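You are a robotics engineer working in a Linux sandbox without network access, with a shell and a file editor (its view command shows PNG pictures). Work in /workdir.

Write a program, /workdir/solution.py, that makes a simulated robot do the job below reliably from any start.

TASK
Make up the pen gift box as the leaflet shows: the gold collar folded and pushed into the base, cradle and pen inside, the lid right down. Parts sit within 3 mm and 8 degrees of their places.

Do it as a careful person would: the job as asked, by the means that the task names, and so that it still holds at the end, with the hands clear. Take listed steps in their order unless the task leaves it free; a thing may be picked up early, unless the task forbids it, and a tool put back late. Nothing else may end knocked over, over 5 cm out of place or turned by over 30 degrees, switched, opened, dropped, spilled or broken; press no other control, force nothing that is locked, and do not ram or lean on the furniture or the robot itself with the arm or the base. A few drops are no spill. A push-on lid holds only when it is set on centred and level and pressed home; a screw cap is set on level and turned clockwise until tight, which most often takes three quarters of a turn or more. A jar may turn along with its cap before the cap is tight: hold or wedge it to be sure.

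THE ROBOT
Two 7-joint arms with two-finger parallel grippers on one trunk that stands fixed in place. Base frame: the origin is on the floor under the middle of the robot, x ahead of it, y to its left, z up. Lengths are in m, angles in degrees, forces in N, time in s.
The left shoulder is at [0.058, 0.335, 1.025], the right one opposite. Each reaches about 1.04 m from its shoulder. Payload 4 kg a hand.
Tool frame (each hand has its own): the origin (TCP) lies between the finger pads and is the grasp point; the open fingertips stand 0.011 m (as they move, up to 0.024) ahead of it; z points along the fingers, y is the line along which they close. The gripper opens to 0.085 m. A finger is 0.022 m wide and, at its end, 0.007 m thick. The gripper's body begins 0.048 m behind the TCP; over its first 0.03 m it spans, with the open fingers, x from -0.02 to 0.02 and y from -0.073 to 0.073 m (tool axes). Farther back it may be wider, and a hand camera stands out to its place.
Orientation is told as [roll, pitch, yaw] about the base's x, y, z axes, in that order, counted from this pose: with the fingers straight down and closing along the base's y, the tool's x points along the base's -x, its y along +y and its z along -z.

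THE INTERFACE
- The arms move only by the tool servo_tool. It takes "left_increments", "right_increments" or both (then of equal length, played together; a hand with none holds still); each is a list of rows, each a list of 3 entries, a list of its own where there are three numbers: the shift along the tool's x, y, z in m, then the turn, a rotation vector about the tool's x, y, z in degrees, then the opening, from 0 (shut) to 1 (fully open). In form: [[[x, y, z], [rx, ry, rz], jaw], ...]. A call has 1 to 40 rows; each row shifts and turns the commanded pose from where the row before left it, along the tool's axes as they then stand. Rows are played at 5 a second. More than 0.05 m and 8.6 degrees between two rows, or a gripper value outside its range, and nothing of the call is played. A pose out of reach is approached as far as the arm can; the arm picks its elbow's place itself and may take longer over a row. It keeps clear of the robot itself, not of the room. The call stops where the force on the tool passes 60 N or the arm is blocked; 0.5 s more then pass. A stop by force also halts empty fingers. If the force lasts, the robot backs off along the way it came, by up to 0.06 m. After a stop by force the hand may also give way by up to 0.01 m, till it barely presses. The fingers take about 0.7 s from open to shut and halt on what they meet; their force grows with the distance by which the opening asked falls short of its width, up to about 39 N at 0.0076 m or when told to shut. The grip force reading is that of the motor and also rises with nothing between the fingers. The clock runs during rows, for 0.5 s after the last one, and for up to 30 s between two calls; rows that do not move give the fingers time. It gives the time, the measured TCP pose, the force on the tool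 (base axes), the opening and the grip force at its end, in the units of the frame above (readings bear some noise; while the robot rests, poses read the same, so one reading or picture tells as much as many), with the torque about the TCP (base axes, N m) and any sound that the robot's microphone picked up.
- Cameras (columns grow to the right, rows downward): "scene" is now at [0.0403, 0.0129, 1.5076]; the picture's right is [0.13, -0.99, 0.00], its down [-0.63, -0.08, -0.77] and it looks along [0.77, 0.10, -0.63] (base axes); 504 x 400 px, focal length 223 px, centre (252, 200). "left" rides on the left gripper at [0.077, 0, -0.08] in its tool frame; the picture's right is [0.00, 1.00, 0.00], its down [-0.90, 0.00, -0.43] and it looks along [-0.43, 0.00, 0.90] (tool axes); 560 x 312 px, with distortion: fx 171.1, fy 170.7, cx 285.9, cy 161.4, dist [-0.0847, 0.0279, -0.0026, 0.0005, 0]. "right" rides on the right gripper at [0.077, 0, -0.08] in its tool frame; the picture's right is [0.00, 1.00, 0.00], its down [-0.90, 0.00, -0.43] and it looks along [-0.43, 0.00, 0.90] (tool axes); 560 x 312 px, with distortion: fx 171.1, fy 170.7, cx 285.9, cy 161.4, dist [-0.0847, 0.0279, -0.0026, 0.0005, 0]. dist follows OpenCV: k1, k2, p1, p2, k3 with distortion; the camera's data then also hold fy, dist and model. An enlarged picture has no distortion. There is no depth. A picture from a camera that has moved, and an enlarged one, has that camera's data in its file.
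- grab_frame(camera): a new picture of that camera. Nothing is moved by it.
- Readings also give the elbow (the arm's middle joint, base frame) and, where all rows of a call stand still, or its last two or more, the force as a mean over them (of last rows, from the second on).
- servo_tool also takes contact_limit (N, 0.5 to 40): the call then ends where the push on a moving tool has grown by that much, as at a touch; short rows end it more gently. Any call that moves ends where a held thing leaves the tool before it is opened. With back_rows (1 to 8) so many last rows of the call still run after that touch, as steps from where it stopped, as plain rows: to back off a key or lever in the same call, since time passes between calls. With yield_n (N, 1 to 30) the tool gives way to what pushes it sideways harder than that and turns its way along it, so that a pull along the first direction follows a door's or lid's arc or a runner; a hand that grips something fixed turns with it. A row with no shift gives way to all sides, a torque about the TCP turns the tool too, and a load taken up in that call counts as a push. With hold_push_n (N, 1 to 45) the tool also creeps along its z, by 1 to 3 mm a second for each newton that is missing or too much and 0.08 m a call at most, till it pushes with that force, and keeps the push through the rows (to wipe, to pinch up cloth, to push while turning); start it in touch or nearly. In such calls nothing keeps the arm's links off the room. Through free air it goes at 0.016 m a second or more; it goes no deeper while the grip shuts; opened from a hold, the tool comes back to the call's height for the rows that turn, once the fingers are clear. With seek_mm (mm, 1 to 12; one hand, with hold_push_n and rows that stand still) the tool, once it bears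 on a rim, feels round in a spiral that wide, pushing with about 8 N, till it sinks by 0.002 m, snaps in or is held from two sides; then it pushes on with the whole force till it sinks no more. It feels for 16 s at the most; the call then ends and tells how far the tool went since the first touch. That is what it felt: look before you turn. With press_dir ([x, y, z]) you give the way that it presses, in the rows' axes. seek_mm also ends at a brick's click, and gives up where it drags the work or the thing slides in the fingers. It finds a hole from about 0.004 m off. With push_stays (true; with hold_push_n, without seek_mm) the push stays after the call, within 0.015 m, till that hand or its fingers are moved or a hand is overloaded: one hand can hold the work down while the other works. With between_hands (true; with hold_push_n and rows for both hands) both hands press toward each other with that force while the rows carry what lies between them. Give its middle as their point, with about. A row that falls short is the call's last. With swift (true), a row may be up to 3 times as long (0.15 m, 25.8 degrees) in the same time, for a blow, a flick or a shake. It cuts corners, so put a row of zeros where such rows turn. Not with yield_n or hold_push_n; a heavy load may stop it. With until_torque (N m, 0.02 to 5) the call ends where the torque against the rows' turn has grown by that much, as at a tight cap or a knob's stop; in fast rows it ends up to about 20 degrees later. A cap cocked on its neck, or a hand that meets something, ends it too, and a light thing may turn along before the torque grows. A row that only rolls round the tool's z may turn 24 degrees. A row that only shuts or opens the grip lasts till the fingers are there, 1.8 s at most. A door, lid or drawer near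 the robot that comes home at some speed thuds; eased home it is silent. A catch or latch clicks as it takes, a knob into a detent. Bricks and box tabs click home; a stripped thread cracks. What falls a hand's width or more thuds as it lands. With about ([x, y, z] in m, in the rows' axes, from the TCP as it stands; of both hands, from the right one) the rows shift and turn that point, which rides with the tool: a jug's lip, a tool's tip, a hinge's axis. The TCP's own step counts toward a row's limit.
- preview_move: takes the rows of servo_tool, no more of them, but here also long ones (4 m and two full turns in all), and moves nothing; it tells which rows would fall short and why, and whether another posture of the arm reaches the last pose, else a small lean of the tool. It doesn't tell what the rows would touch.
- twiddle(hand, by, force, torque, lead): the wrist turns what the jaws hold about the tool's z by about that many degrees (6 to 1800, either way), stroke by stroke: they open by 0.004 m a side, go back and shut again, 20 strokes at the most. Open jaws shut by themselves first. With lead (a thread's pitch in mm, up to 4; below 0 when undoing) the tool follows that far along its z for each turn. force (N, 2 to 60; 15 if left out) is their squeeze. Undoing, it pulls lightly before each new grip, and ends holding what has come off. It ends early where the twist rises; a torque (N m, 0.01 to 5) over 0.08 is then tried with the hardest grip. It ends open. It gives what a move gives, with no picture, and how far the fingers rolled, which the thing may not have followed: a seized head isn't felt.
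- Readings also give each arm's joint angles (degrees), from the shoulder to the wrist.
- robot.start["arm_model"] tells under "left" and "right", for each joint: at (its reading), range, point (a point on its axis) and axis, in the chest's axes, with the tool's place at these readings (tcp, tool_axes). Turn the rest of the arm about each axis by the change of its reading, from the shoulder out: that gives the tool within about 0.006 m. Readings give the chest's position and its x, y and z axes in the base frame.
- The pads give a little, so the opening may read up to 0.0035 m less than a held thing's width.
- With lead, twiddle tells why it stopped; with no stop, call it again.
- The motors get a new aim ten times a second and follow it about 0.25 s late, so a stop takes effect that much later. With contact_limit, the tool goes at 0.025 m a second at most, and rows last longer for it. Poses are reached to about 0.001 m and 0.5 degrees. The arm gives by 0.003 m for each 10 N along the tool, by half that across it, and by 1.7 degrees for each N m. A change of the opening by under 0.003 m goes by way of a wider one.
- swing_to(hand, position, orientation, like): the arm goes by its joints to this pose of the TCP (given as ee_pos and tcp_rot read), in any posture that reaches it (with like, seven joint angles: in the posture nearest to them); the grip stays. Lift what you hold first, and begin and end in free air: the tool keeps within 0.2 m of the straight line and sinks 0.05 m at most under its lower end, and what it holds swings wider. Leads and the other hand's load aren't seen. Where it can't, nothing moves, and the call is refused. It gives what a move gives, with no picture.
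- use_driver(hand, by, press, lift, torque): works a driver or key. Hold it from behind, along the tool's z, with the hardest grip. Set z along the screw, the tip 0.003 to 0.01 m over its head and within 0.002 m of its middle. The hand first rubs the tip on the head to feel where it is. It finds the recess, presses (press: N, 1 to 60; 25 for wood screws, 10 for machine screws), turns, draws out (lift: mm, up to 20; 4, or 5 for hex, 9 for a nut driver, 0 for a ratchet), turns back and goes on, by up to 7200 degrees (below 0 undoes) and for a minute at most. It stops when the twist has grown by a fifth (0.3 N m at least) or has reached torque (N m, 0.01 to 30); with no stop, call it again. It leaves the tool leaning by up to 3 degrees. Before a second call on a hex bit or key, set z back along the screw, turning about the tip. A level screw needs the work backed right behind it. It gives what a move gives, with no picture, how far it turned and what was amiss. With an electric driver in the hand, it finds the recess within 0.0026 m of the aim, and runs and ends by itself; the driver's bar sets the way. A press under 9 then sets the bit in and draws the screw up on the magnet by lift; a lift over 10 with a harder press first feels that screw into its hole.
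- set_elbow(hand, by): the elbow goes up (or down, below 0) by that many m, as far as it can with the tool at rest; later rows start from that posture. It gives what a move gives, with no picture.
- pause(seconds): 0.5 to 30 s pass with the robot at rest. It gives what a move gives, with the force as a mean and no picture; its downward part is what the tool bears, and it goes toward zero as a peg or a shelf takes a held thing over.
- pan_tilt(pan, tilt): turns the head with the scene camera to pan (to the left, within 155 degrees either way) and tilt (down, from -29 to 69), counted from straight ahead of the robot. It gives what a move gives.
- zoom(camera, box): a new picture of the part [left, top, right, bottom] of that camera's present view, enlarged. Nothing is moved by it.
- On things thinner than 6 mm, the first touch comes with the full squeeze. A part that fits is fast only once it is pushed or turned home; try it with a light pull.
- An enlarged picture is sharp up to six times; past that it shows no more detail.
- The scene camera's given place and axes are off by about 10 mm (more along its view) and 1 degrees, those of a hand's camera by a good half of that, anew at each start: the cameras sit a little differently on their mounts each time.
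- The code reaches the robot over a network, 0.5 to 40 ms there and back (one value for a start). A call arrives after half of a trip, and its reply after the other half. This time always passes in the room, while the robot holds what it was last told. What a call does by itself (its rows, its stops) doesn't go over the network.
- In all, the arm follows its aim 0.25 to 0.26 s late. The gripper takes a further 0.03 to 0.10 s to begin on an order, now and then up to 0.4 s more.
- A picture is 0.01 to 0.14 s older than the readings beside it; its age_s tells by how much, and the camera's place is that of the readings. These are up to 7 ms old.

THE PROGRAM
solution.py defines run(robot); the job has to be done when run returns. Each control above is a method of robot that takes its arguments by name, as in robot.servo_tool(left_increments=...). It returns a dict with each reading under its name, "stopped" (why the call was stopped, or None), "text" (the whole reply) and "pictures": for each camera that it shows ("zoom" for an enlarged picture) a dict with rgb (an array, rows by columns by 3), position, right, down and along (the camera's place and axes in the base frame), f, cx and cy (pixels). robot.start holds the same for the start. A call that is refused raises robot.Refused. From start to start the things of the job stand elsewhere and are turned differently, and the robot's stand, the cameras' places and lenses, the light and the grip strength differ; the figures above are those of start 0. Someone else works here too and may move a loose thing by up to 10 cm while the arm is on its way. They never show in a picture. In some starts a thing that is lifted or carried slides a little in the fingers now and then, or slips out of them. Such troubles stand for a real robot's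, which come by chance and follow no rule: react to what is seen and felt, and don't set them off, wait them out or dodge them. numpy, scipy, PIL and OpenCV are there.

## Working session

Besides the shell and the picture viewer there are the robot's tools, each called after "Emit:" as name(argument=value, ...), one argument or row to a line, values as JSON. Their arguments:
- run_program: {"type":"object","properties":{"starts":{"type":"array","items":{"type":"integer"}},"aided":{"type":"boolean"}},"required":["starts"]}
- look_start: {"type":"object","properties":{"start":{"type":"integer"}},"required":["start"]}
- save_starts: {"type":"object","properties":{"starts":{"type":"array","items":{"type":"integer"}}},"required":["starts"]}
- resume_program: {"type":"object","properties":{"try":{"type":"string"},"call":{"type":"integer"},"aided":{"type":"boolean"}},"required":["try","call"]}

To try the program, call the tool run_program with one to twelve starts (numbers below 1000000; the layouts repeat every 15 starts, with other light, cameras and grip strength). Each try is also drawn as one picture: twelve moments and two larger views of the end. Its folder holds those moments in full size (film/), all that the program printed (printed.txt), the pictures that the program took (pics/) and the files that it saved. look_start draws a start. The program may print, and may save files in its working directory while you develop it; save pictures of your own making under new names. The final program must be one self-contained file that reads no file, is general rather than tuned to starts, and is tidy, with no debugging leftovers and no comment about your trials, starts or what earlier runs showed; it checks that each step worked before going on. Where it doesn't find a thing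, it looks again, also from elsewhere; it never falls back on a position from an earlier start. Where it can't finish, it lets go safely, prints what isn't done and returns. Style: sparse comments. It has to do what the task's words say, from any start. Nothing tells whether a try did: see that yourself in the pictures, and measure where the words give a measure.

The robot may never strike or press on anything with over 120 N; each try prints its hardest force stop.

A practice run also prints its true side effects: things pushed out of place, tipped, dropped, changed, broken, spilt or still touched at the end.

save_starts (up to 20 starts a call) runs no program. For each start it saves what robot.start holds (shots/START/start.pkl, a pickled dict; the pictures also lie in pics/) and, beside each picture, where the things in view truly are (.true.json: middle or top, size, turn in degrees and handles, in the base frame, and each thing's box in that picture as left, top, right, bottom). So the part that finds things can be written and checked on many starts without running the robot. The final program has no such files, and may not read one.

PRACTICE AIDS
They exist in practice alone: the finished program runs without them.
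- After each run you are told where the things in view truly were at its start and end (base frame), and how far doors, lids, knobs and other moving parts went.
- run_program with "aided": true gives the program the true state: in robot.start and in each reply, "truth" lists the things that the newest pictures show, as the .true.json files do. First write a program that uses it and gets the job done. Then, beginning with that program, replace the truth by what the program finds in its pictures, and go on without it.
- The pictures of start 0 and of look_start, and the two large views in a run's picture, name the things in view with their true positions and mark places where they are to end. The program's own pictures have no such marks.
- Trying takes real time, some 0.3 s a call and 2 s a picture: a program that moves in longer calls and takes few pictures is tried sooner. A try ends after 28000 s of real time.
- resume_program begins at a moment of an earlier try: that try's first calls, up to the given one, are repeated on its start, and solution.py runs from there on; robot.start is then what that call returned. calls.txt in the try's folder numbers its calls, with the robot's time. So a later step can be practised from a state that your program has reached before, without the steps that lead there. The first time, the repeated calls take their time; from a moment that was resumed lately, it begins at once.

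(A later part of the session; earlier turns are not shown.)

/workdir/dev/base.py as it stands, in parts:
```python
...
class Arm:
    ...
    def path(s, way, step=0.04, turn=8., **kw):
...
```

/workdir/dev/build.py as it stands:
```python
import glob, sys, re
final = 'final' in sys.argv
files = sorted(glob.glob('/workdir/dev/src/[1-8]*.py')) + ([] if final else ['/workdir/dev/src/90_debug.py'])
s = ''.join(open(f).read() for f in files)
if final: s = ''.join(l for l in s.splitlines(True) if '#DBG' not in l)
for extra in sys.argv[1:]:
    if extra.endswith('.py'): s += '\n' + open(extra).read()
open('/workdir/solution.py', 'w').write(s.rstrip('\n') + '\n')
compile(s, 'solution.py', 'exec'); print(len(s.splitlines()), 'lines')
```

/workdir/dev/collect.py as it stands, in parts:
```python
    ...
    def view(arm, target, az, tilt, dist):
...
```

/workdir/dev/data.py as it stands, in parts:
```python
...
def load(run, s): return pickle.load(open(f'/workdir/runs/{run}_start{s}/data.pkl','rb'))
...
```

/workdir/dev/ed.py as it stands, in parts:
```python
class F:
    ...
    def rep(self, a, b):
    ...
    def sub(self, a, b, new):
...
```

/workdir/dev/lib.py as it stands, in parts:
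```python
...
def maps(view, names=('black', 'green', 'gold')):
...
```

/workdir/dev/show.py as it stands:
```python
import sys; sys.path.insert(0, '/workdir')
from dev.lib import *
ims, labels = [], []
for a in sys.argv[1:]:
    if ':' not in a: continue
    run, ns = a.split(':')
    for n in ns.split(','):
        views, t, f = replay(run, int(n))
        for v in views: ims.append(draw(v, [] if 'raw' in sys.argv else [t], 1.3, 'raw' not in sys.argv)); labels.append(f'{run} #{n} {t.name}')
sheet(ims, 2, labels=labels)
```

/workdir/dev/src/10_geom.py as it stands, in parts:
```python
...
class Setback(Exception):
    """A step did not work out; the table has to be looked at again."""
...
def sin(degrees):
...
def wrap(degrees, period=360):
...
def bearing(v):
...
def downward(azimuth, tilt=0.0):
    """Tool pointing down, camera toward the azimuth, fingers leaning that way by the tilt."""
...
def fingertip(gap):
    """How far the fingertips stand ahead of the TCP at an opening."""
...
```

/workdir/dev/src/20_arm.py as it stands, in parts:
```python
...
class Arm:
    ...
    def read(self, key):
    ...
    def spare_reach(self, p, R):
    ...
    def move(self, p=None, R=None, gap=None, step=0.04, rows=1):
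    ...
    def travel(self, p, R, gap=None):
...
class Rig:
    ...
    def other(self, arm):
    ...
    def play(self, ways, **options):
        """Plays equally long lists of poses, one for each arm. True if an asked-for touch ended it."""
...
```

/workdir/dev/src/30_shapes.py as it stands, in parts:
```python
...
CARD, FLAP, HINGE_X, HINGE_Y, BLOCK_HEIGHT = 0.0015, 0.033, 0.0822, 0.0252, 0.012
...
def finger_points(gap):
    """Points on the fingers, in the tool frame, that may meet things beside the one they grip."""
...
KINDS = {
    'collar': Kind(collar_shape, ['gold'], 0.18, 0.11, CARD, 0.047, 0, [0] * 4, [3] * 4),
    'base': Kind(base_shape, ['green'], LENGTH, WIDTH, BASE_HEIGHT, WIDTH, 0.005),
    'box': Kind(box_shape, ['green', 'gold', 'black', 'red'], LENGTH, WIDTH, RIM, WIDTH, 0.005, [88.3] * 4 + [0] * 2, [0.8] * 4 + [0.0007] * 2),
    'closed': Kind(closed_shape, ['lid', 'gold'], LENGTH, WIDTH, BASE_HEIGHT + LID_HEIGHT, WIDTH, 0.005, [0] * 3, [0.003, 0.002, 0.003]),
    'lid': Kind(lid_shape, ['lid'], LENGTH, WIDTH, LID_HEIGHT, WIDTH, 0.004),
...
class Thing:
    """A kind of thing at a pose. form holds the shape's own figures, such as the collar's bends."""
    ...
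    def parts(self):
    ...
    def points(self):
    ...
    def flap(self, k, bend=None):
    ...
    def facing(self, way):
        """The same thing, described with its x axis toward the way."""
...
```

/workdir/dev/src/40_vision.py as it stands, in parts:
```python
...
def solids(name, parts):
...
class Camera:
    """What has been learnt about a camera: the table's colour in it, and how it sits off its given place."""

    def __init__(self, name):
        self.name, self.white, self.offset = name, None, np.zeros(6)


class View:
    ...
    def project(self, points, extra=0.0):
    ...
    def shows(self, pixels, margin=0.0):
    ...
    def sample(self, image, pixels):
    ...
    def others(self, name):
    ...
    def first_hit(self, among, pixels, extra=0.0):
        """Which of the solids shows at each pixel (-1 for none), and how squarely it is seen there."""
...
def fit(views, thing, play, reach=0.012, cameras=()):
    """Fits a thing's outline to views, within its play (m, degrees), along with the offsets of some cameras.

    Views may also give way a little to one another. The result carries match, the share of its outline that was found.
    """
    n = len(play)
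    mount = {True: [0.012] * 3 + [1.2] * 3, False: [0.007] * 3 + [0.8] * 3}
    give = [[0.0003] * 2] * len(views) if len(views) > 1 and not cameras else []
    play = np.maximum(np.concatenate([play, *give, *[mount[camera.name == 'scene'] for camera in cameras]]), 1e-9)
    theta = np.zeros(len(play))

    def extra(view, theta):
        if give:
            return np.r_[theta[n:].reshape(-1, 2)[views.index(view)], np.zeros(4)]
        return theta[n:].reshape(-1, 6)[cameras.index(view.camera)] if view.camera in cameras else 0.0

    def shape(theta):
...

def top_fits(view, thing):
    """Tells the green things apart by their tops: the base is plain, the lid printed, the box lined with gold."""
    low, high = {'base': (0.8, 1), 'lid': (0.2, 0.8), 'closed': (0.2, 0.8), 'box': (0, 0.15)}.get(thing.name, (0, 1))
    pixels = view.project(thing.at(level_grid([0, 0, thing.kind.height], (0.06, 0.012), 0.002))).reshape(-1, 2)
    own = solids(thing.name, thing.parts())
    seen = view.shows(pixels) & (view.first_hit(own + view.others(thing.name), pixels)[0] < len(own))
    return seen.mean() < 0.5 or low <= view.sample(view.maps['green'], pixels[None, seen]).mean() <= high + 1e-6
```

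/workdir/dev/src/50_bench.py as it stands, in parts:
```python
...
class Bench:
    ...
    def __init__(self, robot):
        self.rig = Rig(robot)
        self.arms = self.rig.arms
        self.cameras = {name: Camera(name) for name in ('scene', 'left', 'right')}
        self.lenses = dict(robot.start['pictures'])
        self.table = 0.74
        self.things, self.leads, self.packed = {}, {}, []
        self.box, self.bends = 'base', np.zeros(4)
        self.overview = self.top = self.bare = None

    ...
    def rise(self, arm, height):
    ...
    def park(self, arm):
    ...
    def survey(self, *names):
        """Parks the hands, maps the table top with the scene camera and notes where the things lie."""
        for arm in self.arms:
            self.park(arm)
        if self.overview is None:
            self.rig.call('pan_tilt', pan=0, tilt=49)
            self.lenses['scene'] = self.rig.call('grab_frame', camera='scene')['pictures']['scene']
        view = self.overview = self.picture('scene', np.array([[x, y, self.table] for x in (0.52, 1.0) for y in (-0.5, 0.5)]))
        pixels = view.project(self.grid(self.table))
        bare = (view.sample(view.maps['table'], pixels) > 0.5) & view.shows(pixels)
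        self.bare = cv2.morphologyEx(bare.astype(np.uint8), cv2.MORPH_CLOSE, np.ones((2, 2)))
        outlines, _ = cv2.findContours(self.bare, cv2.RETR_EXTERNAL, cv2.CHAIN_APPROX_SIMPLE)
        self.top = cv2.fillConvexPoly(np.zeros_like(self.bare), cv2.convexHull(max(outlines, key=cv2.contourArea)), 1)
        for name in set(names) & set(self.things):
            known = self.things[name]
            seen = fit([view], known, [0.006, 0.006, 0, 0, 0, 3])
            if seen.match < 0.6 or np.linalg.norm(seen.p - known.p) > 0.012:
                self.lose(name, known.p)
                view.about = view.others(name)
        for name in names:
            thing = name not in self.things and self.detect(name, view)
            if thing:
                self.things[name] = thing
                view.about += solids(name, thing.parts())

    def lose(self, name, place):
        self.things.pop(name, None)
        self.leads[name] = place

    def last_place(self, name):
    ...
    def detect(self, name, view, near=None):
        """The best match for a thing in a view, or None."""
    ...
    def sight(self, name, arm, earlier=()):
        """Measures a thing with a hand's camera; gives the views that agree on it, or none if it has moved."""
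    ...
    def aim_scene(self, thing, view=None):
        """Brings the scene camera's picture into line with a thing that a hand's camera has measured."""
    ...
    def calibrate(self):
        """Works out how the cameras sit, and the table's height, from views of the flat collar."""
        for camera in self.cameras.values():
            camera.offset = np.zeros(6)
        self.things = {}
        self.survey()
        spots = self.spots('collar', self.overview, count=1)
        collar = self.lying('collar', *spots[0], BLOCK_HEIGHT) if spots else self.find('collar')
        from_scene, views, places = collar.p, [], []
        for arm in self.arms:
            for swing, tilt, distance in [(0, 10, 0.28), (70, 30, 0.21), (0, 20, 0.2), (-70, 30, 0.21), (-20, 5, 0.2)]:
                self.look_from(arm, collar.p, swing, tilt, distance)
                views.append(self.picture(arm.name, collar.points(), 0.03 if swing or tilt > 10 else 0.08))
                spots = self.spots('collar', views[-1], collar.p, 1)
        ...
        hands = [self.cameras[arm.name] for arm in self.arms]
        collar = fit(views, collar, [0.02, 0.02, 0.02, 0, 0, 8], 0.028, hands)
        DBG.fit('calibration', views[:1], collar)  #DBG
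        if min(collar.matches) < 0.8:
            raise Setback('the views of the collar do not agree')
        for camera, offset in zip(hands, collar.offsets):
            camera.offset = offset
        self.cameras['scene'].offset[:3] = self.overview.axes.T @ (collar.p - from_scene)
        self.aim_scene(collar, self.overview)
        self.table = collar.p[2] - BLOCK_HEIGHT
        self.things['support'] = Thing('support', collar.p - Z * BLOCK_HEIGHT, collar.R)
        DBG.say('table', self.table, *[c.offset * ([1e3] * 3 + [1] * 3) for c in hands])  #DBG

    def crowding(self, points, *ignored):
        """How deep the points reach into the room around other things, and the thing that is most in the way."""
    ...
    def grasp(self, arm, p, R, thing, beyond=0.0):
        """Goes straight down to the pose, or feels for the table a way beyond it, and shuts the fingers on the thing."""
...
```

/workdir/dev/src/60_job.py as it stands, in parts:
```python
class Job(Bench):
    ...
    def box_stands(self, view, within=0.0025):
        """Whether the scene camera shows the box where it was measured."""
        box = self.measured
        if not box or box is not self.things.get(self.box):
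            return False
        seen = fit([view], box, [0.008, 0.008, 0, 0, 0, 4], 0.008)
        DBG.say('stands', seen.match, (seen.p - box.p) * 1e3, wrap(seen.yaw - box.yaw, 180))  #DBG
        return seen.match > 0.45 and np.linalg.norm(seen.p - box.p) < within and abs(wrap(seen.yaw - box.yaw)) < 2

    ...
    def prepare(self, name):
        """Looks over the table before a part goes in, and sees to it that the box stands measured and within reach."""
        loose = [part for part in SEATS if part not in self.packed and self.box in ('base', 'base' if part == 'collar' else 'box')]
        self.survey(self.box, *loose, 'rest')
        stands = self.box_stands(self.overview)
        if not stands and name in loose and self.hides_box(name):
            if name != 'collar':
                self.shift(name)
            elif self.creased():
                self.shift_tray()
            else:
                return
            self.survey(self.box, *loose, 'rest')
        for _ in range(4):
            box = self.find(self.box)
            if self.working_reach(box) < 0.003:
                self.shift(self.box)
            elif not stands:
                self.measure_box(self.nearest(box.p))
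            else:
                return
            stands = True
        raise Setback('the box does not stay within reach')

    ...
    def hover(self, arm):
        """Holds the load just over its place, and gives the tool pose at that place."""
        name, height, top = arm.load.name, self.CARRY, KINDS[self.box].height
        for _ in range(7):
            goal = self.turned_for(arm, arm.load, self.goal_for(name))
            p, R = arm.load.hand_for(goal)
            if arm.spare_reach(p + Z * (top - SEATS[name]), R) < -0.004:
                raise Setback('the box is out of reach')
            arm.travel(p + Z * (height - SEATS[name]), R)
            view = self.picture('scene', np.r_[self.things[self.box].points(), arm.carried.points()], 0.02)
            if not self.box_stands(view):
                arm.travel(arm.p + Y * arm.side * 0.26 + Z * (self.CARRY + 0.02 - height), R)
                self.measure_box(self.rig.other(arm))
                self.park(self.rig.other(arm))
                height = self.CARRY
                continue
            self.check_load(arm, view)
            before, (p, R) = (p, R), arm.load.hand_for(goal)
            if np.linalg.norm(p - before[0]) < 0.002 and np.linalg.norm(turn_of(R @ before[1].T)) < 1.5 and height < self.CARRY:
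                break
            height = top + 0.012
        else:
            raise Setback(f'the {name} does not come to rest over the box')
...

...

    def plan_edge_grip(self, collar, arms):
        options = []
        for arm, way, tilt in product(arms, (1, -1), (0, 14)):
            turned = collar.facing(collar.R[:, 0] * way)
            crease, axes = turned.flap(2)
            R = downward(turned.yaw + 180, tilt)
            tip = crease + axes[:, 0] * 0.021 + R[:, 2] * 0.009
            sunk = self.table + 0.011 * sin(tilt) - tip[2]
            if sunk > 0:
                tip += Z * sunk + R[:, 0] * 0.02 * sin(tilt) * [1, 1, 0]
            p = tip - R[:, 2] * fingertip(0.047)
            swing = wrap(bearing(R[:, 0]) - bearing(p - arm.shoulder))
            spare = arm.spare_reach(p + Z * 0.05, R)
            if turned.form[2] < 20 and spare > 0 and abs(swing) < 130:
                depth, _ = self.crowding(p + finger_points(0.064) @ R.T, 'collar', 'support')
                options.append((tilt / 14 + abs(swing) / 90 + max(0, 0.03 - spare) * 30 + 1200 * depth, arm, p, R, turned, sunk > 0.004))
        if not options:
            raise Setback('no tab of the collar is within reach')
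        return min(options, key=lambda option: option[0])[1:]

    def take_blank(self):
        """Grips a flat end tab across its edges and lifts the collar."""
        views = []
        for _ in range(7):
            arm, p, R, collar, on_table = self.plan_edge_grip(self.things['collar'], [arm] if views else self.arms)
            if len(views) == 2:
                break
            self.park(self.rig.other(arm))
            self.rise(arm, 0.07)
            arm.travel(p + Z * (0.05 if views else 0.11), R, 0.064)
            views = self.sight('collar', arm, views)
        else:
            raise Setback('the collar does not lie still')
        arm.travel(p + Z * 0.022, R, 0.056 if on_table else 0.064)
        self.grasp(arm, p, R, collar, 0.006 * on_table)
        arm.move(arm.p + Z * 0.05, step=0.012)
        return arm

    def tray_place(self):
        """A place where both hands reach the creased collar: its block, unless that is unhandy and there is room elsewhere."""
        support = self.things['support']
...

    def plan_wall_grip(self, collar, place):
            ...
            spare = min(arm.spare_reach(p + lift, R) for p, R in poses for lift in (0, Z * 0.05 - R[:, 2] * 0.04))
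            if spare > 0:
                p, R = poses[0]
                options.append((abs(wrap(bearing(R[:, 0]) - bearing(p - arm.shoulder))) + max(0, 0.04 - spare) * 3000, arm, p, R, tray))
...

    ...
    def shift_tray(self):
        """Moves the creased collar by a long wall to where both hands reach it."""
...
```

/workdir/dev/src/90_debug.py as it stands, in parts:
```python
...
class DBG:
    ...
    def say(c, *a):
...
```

```bash
cd /workdir; sed -n 1,70p runs/048_start50/log.txt | cut -c1-250; ls runs/048_start50/ runs/048_start50/film
```

```text
[0 0s] ===== measuring the table
[39 64s] #1 collar calibration left [640.9  72.2 752.3] tilt [-0. -0.] [0. 0. 0. 0.] m [0.99 1.   1.   0.99 1.   0.99 1.   0.99 0.98 1.  ] err [-0.1  0.2  0. ] yaw 0.0 walls {'l': 0, 'f': 0, 'b': 0, 'r': 0}
[39 64s] aim 0.9878 [ 2.78 -2.36  6.93 -0.22  0.41  0.02]
[39 64s] table 0.7403 [ 2.53  4.46  2.12 -0.02  0.08  0.73] [-3.46 -2.37 -5.28 -0.61 -0.1  -0.67]
[39 64s] DONE measuring the table base[0.812, 0.073, 0.752] y-173.0 t0 collar[0.641, 0.072, 0.753] y-89.0 t0 cradle[0.723, 0.323, 0.751] y-127.0 t0 pen[0.542, -0.189, 0.746] y88.0 t170 lid[0.835, -0.244, 0.75] y94.0 t0
[39 64s] ===== collar
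[41 66s] #2 base  scene [820.3  72.4 740.3] tilt [-0. -0.]  m [0.81] err [ 8.3 -0.6  0.3] yaw -0.1
[41 66s] #3 collar  scene [639.5  72.1 753.9] tilt [-0.1 -0.2] [-0.6  0.4  0.1  0.1] m [0.98] err [-1.5  0.1  1.7] yaw -0.1 walls {'l': 0, 'f': 0, 'b': 0, 'r': 0}
[41 66s] #4 cradle  scene [721.9 321.6 740.3] tilt [-0.  0.]  m [0.93] err [-1.1 -1.4  0.3] yaw 0.0
[41 66s] #5 pen  scene [ 542.9 -192.1  740.2] tilt [0.2 0. ] [-0.] m [0.95] err [ 0.9 -3.2  0.2] yaw 0.9
[41 66s] #6 lid  scene [ 841.  -249.3  740.3] tilt [-0.  0.]  m [0.88] err [ 6.  -5.3  0.3] yaw 0.4
[41 66s] #7 rest  scene [ 620.1 -128.7  740.3] tilt [ 0. -0.]  m [1.] err [ 2.1 -1.7  0.3] yaw 0.4
[41 66s] #8 rest  scene [1012.   506.   740.3] tilt [-0.  0.]  m [0.52] err [394.  633.    0.3] yaw -12.2
[41 66s] spot base [ 727.   -150.    740.28] 90.0 score 0.0116
[44 77s] #9 base  right [811.6  71.9 740.3] tilt [0. 0.]  m [1.] err [-0.4 -1.1  0.3] yaw 0.7
[45 77s] #10 collar  right [639.5  72.1 753.9] tilt [-0.1 -0.2] [-0.6  0.4  0.1  0.1] m 0 err [-1.5  0.1  1.7] yaw -0.1 walls {'l': 0, 'f': 0, 'b': 0, 'r': 0}
[48 80s] #11 base  right [812.1  71.8 740.2] tilt [ 0. -0.]  m [0.98 0.97] err [ 0.1 -1.2  0.2] yaw 0.9
[48 80s] grip base 2.3603 gap 0.072 tilt 35.0 at [-7.34 -0.   26.71] None
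[55 90s] grasp right base width 0.058 force 22.2 [-0.8 -0.6  0.8] [0.36 0.1  0.24]
[58 92s] #12 base held right [814.1  69.9 800.4] tilt [ 0.2 -0.2]  m [0.98] err [ 0.1 -0.1  0.4] yaw -0.1 t0
[61 96s] #13 base held right [ 729.2 -150.1  799.6] tilt [-0.3  0.3]  m [0.99] err [ 0.3 -0.  -0.4] yaw -0.1 t0
[72 110s] #14 base  right [ 726.5 -150.3  740.5] tilt [ 0. -0.]  m [1.] err [-0.5 -0.3  0.5] yaw 0.1
[75 113s] #15 base  right [ 726.9 -150.2  740.4] tilt [-0. -0.]  m [1. 1.] err [-0.1 -0.2  0.4] yaw 0.1
[76 113s] aim 0.9733 [-0.   -0.14  1.84 -0.12 -0.04  0.06]
[82 125s] #16 collar  right [640.2  71.9 752.6] tilt [ 0.1 -0.1] [-0.3  0.1  0.1  0.3] m [0.99] err [-0.8 -0.1  0.3] yaw 0.0 walls {'l': 0, 'f': 0, 'b': 0, 'r': 0}
[85 128s] #17 collar  right [640.4  71.9 752.6] tilt [ 0.1 -0.1] [-0.  -0.   0.1  0.5] m [0.99 0.98] err [-0.6 -0.1  0.3] yaw 0.0 walls {'l': 0, 'f': 0, 'b': 0, 'r': 0}
[92 137s] grasp right collar width 0.0477 force 27.8 [ 0.2  1.3 -0.1] [ 0.78 -0.14 -0.05]
[94 140s] STOP stopped in row 1 (right hand): the held thing left the tool; the commanded pose is now the measured one _run_code>collar_step>fold_collar>travel
[94 140s] SETBACK stopped in row 1 (right hand): the held thing left the tool; the commanded pose is now the measured one at work:1730 > collar_step:1593 > fold_collar:1556 > travel:249 > play:304
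[98 148s] ===== collar
[100 149s] #18 collar  scene [639.2  72.9 752.5] tilt [-0.1 -0.1] [-0.2  0.3 -0.1  0. ] m [0.99] err [-2.8 -0.1  0.3] yaw -0.2 walls {'l': 0, 'f': 0, 'b': 0, 'r': -1}
[100 149s] stands 0.9804 [-0.27 -1.05  0.  ] -0.0622
[103 154s] #19 collar  right [641.5  72.2 752.5] tilt [ 0.1 -0.1] [ 0.   0.3 -0.1 -0.1] m [0.99] err [-0.5 -0.8  0.3] yaw 0.2 walls {'l': 0, 'f': 0, 'b': 0, 'r': -1}
[106 157s] #20 collar  right [641.6  72.  752.6] tilt [ 0.1 -0. ] [ 0.2  0.  -0.1 -0.1] m [1.   0.98] err [-0.4 -1.   0.3] yaw 0.2 walls {'l': 0, 'f': 0, 'b': 0, 'r': -1}
[112 166s] grasp right collar width 0.0472 force 28.4 [ 0.1 -0.1  0.4] [ 0.41 -1.35 -0.87]
[117 173s] #21 collar held right [599.4   1.4 877.2] tilt [ 3.1 -0.1] [-0.2  0.4 -4.1 -0.1] m [1.] err [-0.6 -0.6  0.9] yaw 0.6 walls {'l': 0, 'f': 0, 'b': 0, 'r': -4} t3
[121 176s] #22 collar held right [599.2  -1.6 884.9] tilt [0.1 0.1] [-0.1  0.9 -4.2 -0.1] m [0.99] err [ 0.2 -0.6  0.6] yaw 0.1 walls {'l': 0, 'f': 0, 'b': 0, 'r': -4} t0
[127 184s] pinch left 0.0014 [ 0.3 -0.3 -0.5] [-0.4  0.2  0.5]
[131 193s] SLIDE gold card collar [ 97.4  -1.  100.1] -> [ 82.5  -1.  151.5] tilt 16 z 0.749 w 0.0411 present>see_collar>picture>rest
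[132 193s] #23 collar held right [600.5  -2.  885.5] tilt [0.1 0.5] [-0.1 53.  -4.2 -0.1] m 0 err [  0.5  15.  137.2] yaw 0.7 walls {'l': 1, 'f': 52, 'b': 0, 'r': -1} t16
[132 193s] SETBACK the collar does not sit in the fingers at work:1730 > collar_step:1593 > fold_collar:1564 > present:1461 > see_collar:1452
[133 194s] STOP stopped in row 1 (right hand): the held thing left the tool; the commanded pose is now the measured one recover>release>park>travel
[138 204s] ===== collar
[140 205s] #24 collar  scene [609.5 -15.5 753.4] tilt [-0.  0.] [ 0.1 53.  -4.3 -0.1] m [0.42] err [9.5 1.5 5.2] yaw 0.3 walls {'l': 1, 'f': 52, 'b': 0, 'r': -1}
[140 205s] #25 collar  scene [606.  -16.1 752.9] tilt [0.1 0.1] [ 0.2 53.  -4.4 -0.2] m [0.45] err [6.  0.9 4.7] yaw 0.7 walls {'l': 1, 'f': 52, 'b': 0, 'r': -1}
[140 205s] #26 rest  scene [ 622.1 -133.4  740.3] tilt [-0. -0.]  m [0.26] err [ 4.1 -6.4  0.3] yaw -11.2
[140 205s] stands 0.9804 [-0.28 -1.05  0.  ] -0.0579
[143 212s] #27 collar  right [606.9 -16.1 750.1] tilt [-0.2 -0. ] [ 0.6 56.2 -5.9  0.4] m [0.74] err [6.9 0.9 1.9] yaw 0.4 walls {'l': 1, 'f': 52, 'b': 0, 'r': -1}
[143 212s] #28 collar  right [600.4 -16.7 749.1] tilt [ 1.2 14.9] [-0.1 52.1 -4.  -0.1] m [0.9] err [0.2 0.3 0.8] yaw 0.1 walls {'l': 1, 'f': 52, 'b': 0, 'r': -1}
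[147 222s] #29 collar  left [600.3 -17.3 748.7] tilt [ 1.2 15.1] [-0.2 51.5 -4.   0.9] m [1.] err [ 0.1 -0.3  0.5] yaw 0.0 walls {'l': 1, 'f': 52, 'b': 0, 'r': -1}
[150 224s] #30 collar  left [600.2 -17.2 748.7] tilt [ 1.3 15.3] [-0.4 51.2 -4.   1.9] m [1. 1.] err [ 0.  -0.2  0.4] yaw 0.0 walls {'l': 1, 'f': 52, 'b': 0, 'r': -1}
[156 230s] SETBACK something beside the collar is under the fingers at work:1730 > collar_step:1593 > fold_collar:1553 > take_blank:1376 > grasp:1024
[158 236s] ===== collar
[160 237s] #31 rest  scene [1008.4  504.8  740.3] tilt [-0.  0.]  m [0.54] err [390.4 631.8   0.3] yaw -12.2
[160 237s] #32 rest  scene [ 622.1 -135.   740.3] tilt [-0. -0.]  m [0.48] err [ 4.1 -8.   0.3] yaw -11.0
[160 237s] stands 0.9804 [-0.28 -1.07  0.  ] -0.0644
[163 242s] #33 collar  left [600.2 -17.3 748.4] tilt [ 1.3 15.5] [-0.5 50.9 -4.   2.3] m [1.] err [ 0.  -0.2  0.1] yaw 0.1 walls {'l': 1, 'f': 52, 'b': 0, 'r': -1}
[166 245s] #34 collar  left [599.9 -17.2 748.8] tilt [ 1.4 15.5] [-0.8 51.5 -4.   2.3] m [1.   0.99] err [-0.3 -0.2  0.5] yaw 0.1 walls {'l': 1, 'f': 52, 'b': 0, 'r': -1}
[172 252s] SETBACK something beside the collar is under the fingers at work:1730 > collar_step:1593 > fold_collar:1553 > take_blank:1376 > grasp:1024
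[174 257s] ===== collar
[176 258s] #35 rest  scene [1008.4  504.8  740.3] tilt [-0.  0.]  m [0.54] err [390.4 631.8   0.3] yaw -12.3
[176 258s] #36 rest  scene [ 622.  -133.5  740.3] tilt [-0. -0.]  m [0.38] err [ 4.  -6.5  0.3] yaw -11.1
[176 258s] stands 0.98 [-0.31 -1.04  0.  ] -0.1066
[179 263s] #37 collar  left [599.7 -17.1 748.5] tilt [ 1.4 15.6] [-0.8 51.1 -4.   2.3] m [1.] err [ 0.5 -1.1  0.2] yaw 0.4 walls {'l': 1, 'f': 52, 'b': 0, 'r': -1}
[182 266s] #38 collar  left [599.5 -17.2 748.7] tilt [ 1.4 15.6] [-1.1 51.6 -4.   2. ] m [1. 1.] err [ 0.3 -1.2  0.4] yaw 0.4 walls {'l': 1, 'f': 52, 'b': 0, 'r': -1}
[188 272s] SETBACK something beside the collar is under the fingers at work:1730 > collar_step:1593 > fold_collar:1553 > take_blank:1376 > grasp:1024
[190 277s] ===== collar
[192 278s] #39 rest  scene [1008.4  504.9  740.3] tilt [-0.  0.]  m [0.54] err [390.4 631.9   0.3] yaw -12.1
[192 278s] #40 rest  scene [ 622.1 -136.1  740.3] tilt [-0.  0.]  m [0.43] err [ 4.1 -9.1  0.3] yaw -11.1
[192 278s] stands 0.9804 [-0.27 -1.11  0.  ] -0.0055
runs/048_start50/:
calls.txt
film
film.png
fits.pkl
joints.txt
log.txt
pics
printed.txt
solution.py

runs/048_start50/film:
00_0s.png
01_12s.png
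02_38s.png
03_57s.png
04_86s.png
05_103s.png
06_132s.png
07_156s.png
08_194s.png
09_230s.png
10_287s.png
11_336s.png
```

```bash
cd /workdir; python3 dev/show.py 048_start50:28,30 raw; cat dev/faults.py; cat dev/plan.py
```

```text
LAYOUT = {(0.816, -0.023): 12, (0.783, 0.039): 7, (0.817, 0.106): 1, (0.856, 0.149): 2, (0.816, 0.15): 4, (0.81, 0.165): 11, (0.801, -0.074): 14, (0.832, 0.013): 3}
class Faulty(Job):
    faults = set(); stop_after = None
    def once(self, name):
        if name in self.faults:
            self.faults.remove(name); DBG.say('FAULT', name); return True
    def drop(self, *arms):
        for gaps in ([a.width + 0.012 for a in arms], [a.gap for a in arms]):
            with suppress(Exception):
                self.rig.call('servo_tool', **{a.name + '_increments': [[[0, 0, 0], [0, 0, 0], min(1, g / OPEN)]] * 5 for a, g in zip(arms, gaps)})
        DBG.say('dropped', DBG.where('base', 'collar', 'cradle', 'pen', 'lid'))
        raise Setback('the held thing left the tool')
    def set_tray(self, tray):
        if self.once('putback'): raise Setback('injected')
        if self.once('traydrop'):
            base = self.things['base']
            self.carry_tray(tray, tray.placed((tray.p + base.p) / 2 * [1, 1, 0] + Z * self.table, tray.R), 0.08); self.drop(*self.arms)
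        if self.once('onetab'):
            self.carry_tray(tray, self.things['base'], 0.085); self.drop(self.rig.left)
        super().set_tray(tray)
    def carry_tray(self, tray, place, height, step=0.02):
        if step == 0.004 and self.once('offcentre'): place = place.nudged([0.001, 0.004])
        return super().carry_tray(tray, place, height, step)
    def take_blank(self):
        arm = super().take_blank()
        if self.once('flatdrop'):
            far = 'far' in self.faults
            spot = self.free_spot('collar', lambda s: (min(arm.spare_reach(*arm.load.hand_for(s.facing(arm.carried.R[:, 0]))) - 0.005, s.p[0] - 0.72*far), 0))
            p, R = arm.load.hand_for(spot.facing(arm.carried.R[:, 0])); arm.travel(p + Z * 0.06, R); self.drop(arm)
        return arm
    def present(self, holder, station):
        if self.once('stationdrop') or (self.bends[:2].max() > 40 and self.once('halfdrop')): self.drop(holder)
        return super().present(holder, station)
    def check_load(self, arm, *views):
        if views and self.once(arm.load.name + 'drop'): self.drop(arm)
        super().check_load(arm, *views)
    def hover(self, arm):
        p, R = super().hover(arm)
        if self.once(arm.load.name + 'low'): self.drop(arm)
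        if self.once(arm.load.name + 'off'):
            p = p + self.things[self.box].R[:, 0] * 0.004; arm.move(arm.p + self.things[self.box].R[:, 0] * 0.004)
        return p, R
    def lid_step(self):
        if 'short' not in self.faults: super().lid_step()
    def pack(self, *a):
        if 'short' not in self.faults: super().pack(*a)
def run(robot):
    DBG.begin(robot)
    job = Faulty(robot)
    job.faults = set(PLAN[LAYOUT[tuple(DBG.T['pen box base']['centre'][:2])]])
    job.work()
    DBG.end()
PLAN = {4: ['lidoff'], 2: ['lidoff']}
```

View /tmp/t.png

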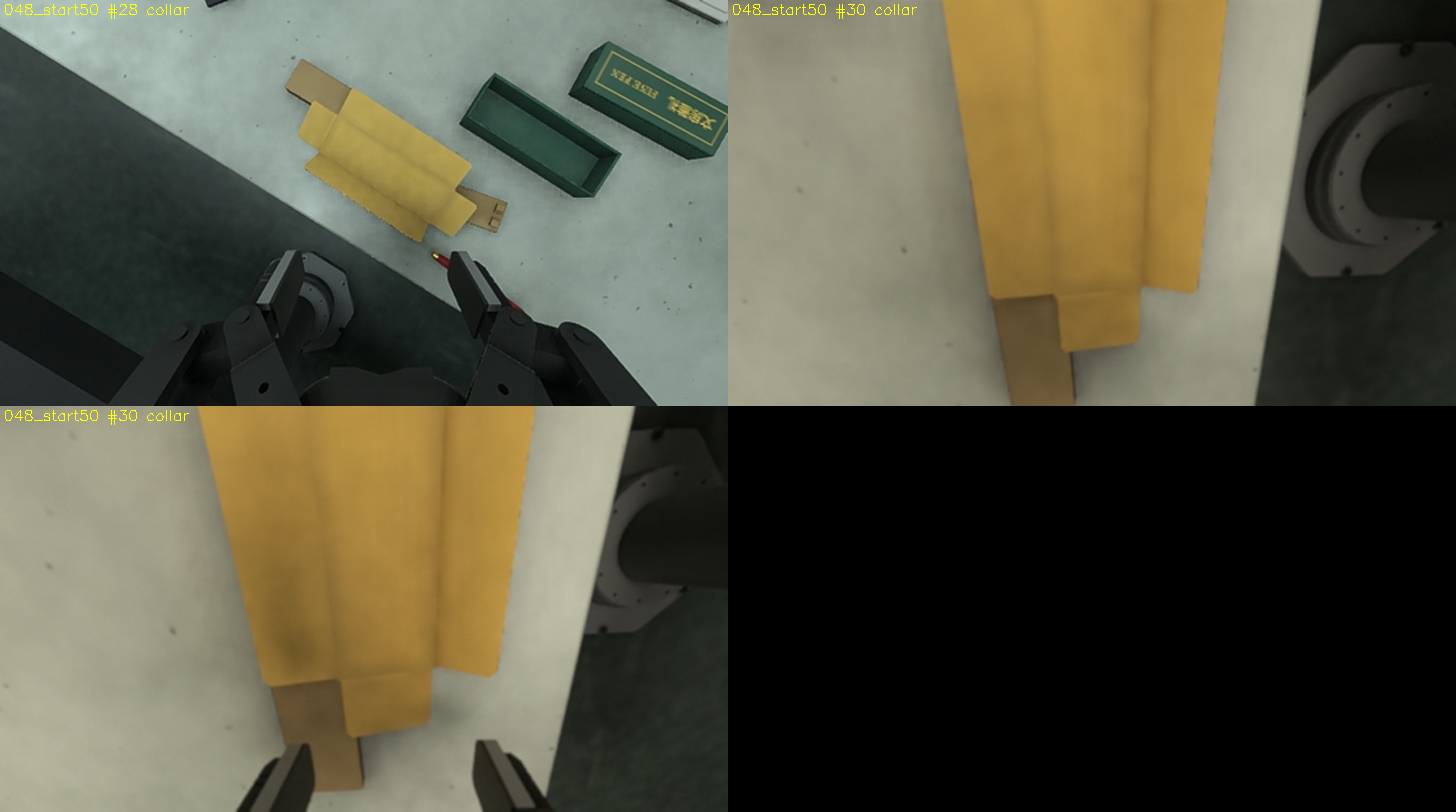

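```bash
cd /workdir; cat > /tmp/r.py <<'E'
import glob, re, numpy as np, collections
for d in sorted(glob.glob('runs/04[5-8]*')):
    try: L = open(d+'/log.txt').read().split('\n')
    except OSError: continue
    by = collections.OrderedDict()
    for l in L:
        m = re.match(r'\[(\d+) \d+s\] #\d+ rest  scene \[(.*?)\].* m \[?([\d.]+)\]? err \[(.*?)\]', l)
        if m: by.setdefault(int(m[1]), []).append((float(m[3]), round(np.hypot(*[float(x) for x in m[4].split()[:2]])), [round(float(x)) for x in m[2].split()[:2]]))
    bad = [(k, v) for k, v in by.items() if max(v)[1] > 20 and max(v)[0] > 0.35]
    print(d[5:], 'first', [x[:2] for x in list(by.values())[0]] if by else None, 'n', len(by), 'BAD', bad[:1] if bad else '')
E
python3 /tmp/r.py
```

```text
045_start30 first [(1.0, 1)] n 1 BAD 
045_start33 first [(0.85, 1), (0.54, 835)] n 3 BAD 
045_start38 first [(0.94, 1), (0.57, 791)] n 1 BAD 
045_start39 first [(0.93, 3), (0.48, 716)] n 1 BAD 
047_start35 first [(0.94, 1), (0.54, 737)] n 1 BAD 
047_start37 first [(0.89, 2), (0.64, 812)] n 1 BAD 
047_start38 first [(0.94, 2), (0.57, 791)] n 1 BAD 
047_start39 first [(0.93, 3)] n 1 BAD 
047_start40 first [(0.92, 3)] n 1 BAD 
047_start41 first [(1.0, 2), (0.52, 800)] n 1 BAD 
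048_start42 first [(0.9, 2)] n 1 BAD 
048_start43 first [(0.97, 1)] n 1 BAD 
048_start44 first [(1.0, 3), (0.52, 794)] n 1 BAD 
048_start45 first [(0.94, 2), (0.48, 776)] n 1 BAD 
048_start46 first [(1.0, 3), (0.52, 801)] n 1 BAD 
048_start47 first [(0.83, 3)] n 1 BAD 
048_start48 first [(0.85, 6)] n 3 BAD 
048_start49 first [(0.88, 1), (0.5, 800)] n 1 BAD 
048_start50 first [(1.0, 3), (0.52, 746)] n 7 BAD [(160, [(0.54, 743, [1008, 505]), (0.48, 9, [622, -135])])]
048_start51 first [(1.0, 2), (0.52, 783)] n 1 BAD 
048_start52 first [(0.9, 4), (0.52, 821)] n 1 BAD 
048_start53 first [(1.0, 1), (0.5, 798)] n 1 BAD 
```

```bash
cd /workdir; cat > /tmp/e.py <<'E'
import sys; sys.path.insert(0,'/workdir')
from dev.ed import F
with F('40') as f:
    f.rep('''    """What has been learnt about a camera: the table's colour in it, and how it sits off its given place."""

    def __init__(self, name):
        self.name, self.white, self.offset = name, None, np.zeros(6)
''', '''    """What has been learnt about a camera: the table's colour in it, how it sits off its given place, and the play left in that."""

    def __init__(self, name):
        self.name, self.white, self.offset = name, None, np.zeros(6)
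        self.play = np.repeat([0.012, 1.2] if name == 'scene' else [0.007, 0.8], 3)
''')
    f.rep('''    mount = {True: [0.012] * 3 + [1.2] * 3, False: [0.007] * 3 + [0.8] * 3}
''', '')
    f.rep('''*[mount[camera.name == 'scene'] for camera in cameras]]''', '''*[camera.play for camera in cameras]]''')
    f.rep('''give = [[0.0003] * 2] * len(views) if len(views) > 1 and not cameras else []''',
          '''give = [[0.0006 if view.camera.name == 'scene' else 0.0003] * 2 for view in views if len(views) > 1 and not cameras]''')
    f.rep('''def top_fits(view, thing):''', '''def green_share(view, thing):
    """How much of the thing's visible green faces looks green."""
    corners = view.project(thing.points())
    pixels = np.mgrid[tuple(slice(*ends, 2) for ends in zip(corners.min(0), corners.max(0)))].reshape(2, -1).T
    own = solids(thing.name, thing.parts())
    faces = [k for k, solid in enumerate(own) if solid.tone == 'green']
    seen = view.shows(pixels) & np.isin(view.first_hit(own + view.others(thing.name), pixels)[0], faces)
    return view.sample(view.maps['green'], pixels[None, seen]).mean() if seen.sum() > 50 else 0.0


def top_fits(view, thing):''')
with F('50') as f:
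    f.rep('''        self.cameras = {name: Camera(name) for name in ('scene', 'left', 'right')}
        self.lenses = dict(robot.start['pictures'])
''', '''        self.cameras, self.lenses = {}, dict(robot.start['pictures'])
''')
    f.rep('''        for camera in self.cameras.values():
            camera.offset = np.zeros(6)
        self.things = {}
''', '''        self.cameras, self.things = {name: Camera(name) for name in ('scene', 'left', 'right')}, {}
''')
    f.rep('''        self.aim_scene(collar, self.overview)
        self.table = collar.p[2] - BLOCK_HEIGHT
        self.things['support'] = Thing('support', collar.p - Z * BLOCK_HEIGHT, collar.R)
''', '''        self.aim_scene(collar, self.overview)
        self.cameras['scene'].play[:3] = 0.0015
        self.table = collar.p[2] - BLOCK_HEIGHT
        self.things = {'support': Thing('support', collar.p - Z * BLOCK_HEIGHT, collar.R)}
''')
    f.rep('''                view.about += solids(name, thing.parts())

    def lose''', '''                view.about += solids(name, thing.parts())
        rest = self.detect('rest', view)
        if rest and (rest.match > 0.7 or 'rest' not in self.things):
            self.things['rest'] = rest

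    def lose''')
with F('60') as f:
    f.rep("self.survey(self.box, *loose, 'rest')\n        stands", "self.survey(self.box, *loose)\n        stands")
    f.rep("self.survey(self.box, *loose, 'rest')\n        for", "self.survey(self.box, *loose)\n        for")
    f.rep('''        DBG.say('stands', seen.match, (seen.p - box.p) * 1e3, wrap(seen.yaw - box.yaw, 180))  #DBG
        return seen.match > 0.45 and np''', '''        DBG.say('stands', seen.match, (seen.p - box.p) * 1e3, wrap(seen.yaw - box.yaw, 180), 'green', green_share(view, box))  #DBG
        shown = seen.match > 0.45 or green_share(view, box) > 0.8
        return shown and np''')
    f.rep('''        name, height, top = arm.load.name, self.CARRY, KINDS[self.box].height
''', '''        name, height, top, within = arm.load.name, self.CARRY, KINDS[self.box].height, 0.0025
''')
    f.rep("            if not self.box_stands(view):\n", "            if not self.box_stands(view, within):\n")
    f.rep('''                height = self.CARRY
                continue''', '''                height, within = self.CARRY, 0.006
                continue''')
    f.sub('    def plan_edge_grip', '    def tray_place', '''    def plan_edge_grip(self, collar, arms):
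        """The best grip across a flat end tab: its cost, what is in its way, arm, pose, the collar with that tab at +x, and whether it is down on the table."""
        options = []
        for arm, way, tilt, depth in product(arms, (1, -1), (0, 14), (0.009, 0.004)):
            turned = collar.facing(collar.R[:, 0] * way)
            crease, axes = turned.flap(2)
            R = turned.R @ downward(180, tilt) if depth < 0.005 else downward(turned.yaw + 180, tilt)
            p = crease + axes[:, 0] * 0.021 + R[:, 2] * (depth - fingertip(0.047))
            sunk = self.table - (p + finger_points(0.047) @ R.T)[:, 2].min()
            if sunk > 0:
                p += Z * sunk + R[:, 0] * 0.02 * sin(tilt) * [1, 1, 0]
            swing = wrap(bearing(R[:, 0]) - bearing(p - arm.shoulder))
            spare = arm.spare_reach(p + Z * 0.05, R)
            if turned.form[2] < 20 and spare > 0 and abs(swing) < 130:
                crowded, blocker = self.crowding(p + finger_points(0.06) @ R.T, 'collar')
                cost = tilt / 14 + abs(swing) / 90 + max(0, 0.03 - spare) * 30 + 1200 * crowded - 200 * depth
                options.append((cost, blocker, arm, p, R, turned, sunk > 0.004))
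        if not options:
            raise Setback('no tab of the collar is within reach')
        return min(options, key=lambda option: option[0])

    def take_blank(self):
        """Grips a flat end tab across its edges and lifts the collar."""
        views = []
        for _ in range(7):
            _, blocker, arm, p, R, collar, on_table = self.plan_edge_grip(self.things['collar'], [arm] if views else self.arms)
            if len(views) == 2:
                break
            self.park(self.rig.other(arm))
            self.rise(arm, 0.07)
            arm.travel(p + Z * (0.05 if views else 0.11), R, 0.064)
            views = self.sight('collar', arm, views)
        else:
            raise Setback('the collar does not lie still')
        DBG.say('edge grip', _, blocker, arm.name, on_table, collar.lean, np.degrees(R[2]))  #DBG
        if max(collar.form[:2]) > self.CREASED and (blocker or collar.lean > 6):
            self.shift_tray()
            raise Setback('the collar had to be laid straight')
        arm.travel(p + Z * 0.022, R, 0.056 if on_table or collar.lean > 2 else 0.064)
        self.grasp(arm, p, R, collar, 0.006 * on_table)
        arm.move(arm.p + Z * 0.05, step=0.012)
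        return arm

''')
    f.rep("            if spare > 0:\n                p, R = poses[0]", "            if spare > 0 and tray.form[0] > 30:\n                p, R = poses[0]")
E
python3 /tmp/e.py; cat dev/ed.py; python3 dev/build.py; python3 - <<'E'
import json,glob
for s in range(15):
    f=glob.glob(f'/workdir/shots/{s}/pics/*scene.true.json') or glob.glob(f'/workdir/shots/{s}/*scene.true.json')
    d=json.load(open(f[0])); d=d if isinstance(d,list) else d.get('things',d)
    print(s,[(o['name'].split()[-1],o['centre'][:2],o.get('yaw')) for o in d if 'centre' in o and o['name'].split()[-1] in('base','collar','rest')])
E
```

```text
class F:
    def __init__(self, name):
        import glob
        self.path = glob.glob(f'/workdir/dev/src/{name}*.py')[0]; self.s = open(self.path).read()
    def rep(self, a, b):
        assert self.s.count(a) == 1, (self.s.count(a), a)
        self.s = self.s.replace(a, b); return self
    def sub(self, a, b, new):
        assert self.s.count(a) == 1, (self.s.count(a), a)
        i = self.s.index(a); j = self.s.index(b, i)
        self.s = self.s[:i] + new + self.s[j:]; return self
    def __enter__(self): return self
    def __exit__(self, kind, *a):
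        if kind is None: open(self.path, 'w').write(self.s)
1844 lines
0 [('base', [0.802, 0.118], 177.0), ('collar', [0.627, 0.102], -102.0), ('rest', [0.65, -0.2], -90.0)]
1 [('base', [0.817, 0.106], 122.0), ('collar', [0.658, 0.16], -80.0), ('rest', [0.65, -0.2], -90.0)]
2 [('base', [0.856, 0.149], 171.0), ('collar', [0.664, 0.11], -88.0), ('rest', [0.7, -0.15], -90.0)]
3 [('base', [0.832, 0.013], 120.0), ('collar', [0.684, -0.04], -106.0), ('rest', [0.568, -0.2], -85.0)]
4 [('base', [0.816, 0.15], -13.0), ('collar', [0.65, 0.148], -86.0), ('rest', [0.63, -0.132], -104.0)]
5 [('base', [0.812, 0.073], -173.0), ('collar', [0.641, 0.072], -89.0), ('rest', [0.618, -0.127], -78.0)]
6 [('base', [0.826, 0.268], -91.0), ('collar', [0.607, 0.186], -80.0), ('rest', [0.65, -0.1], -90.0)]
7 [('base', [0.783, 0.039], -86.0), ('collar', [0.637, -0.064], -80.0), ('rest', [0.634, -0.32], -82.0)]
8 [('base', [0.752, -0.098], -95.0), ('collar', [0.636, -0.107], -99.0), ('rest', [0.65, -0.3], -90.0)]
9 [('base', [0.82, -0.001], 59.0), ('collar', [0.665, 0.096], -103.0), ('rest', [0.635, -0.108], -91.0)]
10 [('base', [0.839, 0.035], 93.0), ('collar', [0.667, 0.004], -80.0), ('rest', [0.65, -0.2], -90.0)]
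11 [('base', [0.81, 0.165], 12.0), ('collar', [0.626, 0.116], -110.0), ('rest', [0.65, -0.15], -90.0)]
12 [('base', [0.816, -0.023], 159.0), ('collar', [0.604, 0.068], -83.0), ('rest', [0.629, -0.181], -102.0)]
13 [('base', [0.833, 0.131], -118.0), ('collar', [0.613, 0.1], -70.0), ('rest', [0.65, -0.15], -90.0)]
14 [('base', [0.801, -0.074], 57.0), ('collar', [0.603, -0.003], -103.0), ('rest', [0.65, -0.25], -90.0)]
```

```bash
cd /workdir; python3 - <<'E'
s=open('dev/faults.py').read()
s=s.replace(s.split('\n')[0], "LAYOUT = {(0.802, 0.118): 0, (0.817, 0.106): 1, (0.856, 0.149): 2, (0.832, 0.013): 3, (0.816, 0.15): 4, (0.812, 0.073): 5, (0.826, 0.268): 6, (0.783, 0.039): 7, (0.752, -0.098): 8, (0.82, -0.001): 9, (0.839, 0.035): 10, (0.81, 0.165): 11, (0.816, -0.023): 12, (0.833, 0.131): 13, (0.801, -0.074): 14}")
open('dev/faults.py','w').write(s)
E
echo "PLAN = {k: ['halfdrop', 'short'] for k in range(15)}" > dev/plan.py; python3 dev/build.py dev/faults.py dev/plan.py; cat dev/sum.py
```

```text
1899 lines
import sys, glob, re
pat = sys.argv[2] if len(sys.argv) > 2 else 'SETBACK|MOVED|STOP|NOTE|DONE lid'
for d in sorted(glob.glob(f'/workdir/runs/{sys.argv[1]}*'), key=lambda d: (d.split('_start')[0], int(d.split('start')[1]))):
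    print('--', d.split('/')[-1])
    try: L = [l for l in open(d+'/log.txt') if re.search(pat, l)]
    except OSError: continue
    for l in L[:int(sys.argv[3]) if len(sys.argv) > 3 else 12]: print('  ', l.rstrip()[:200])
```

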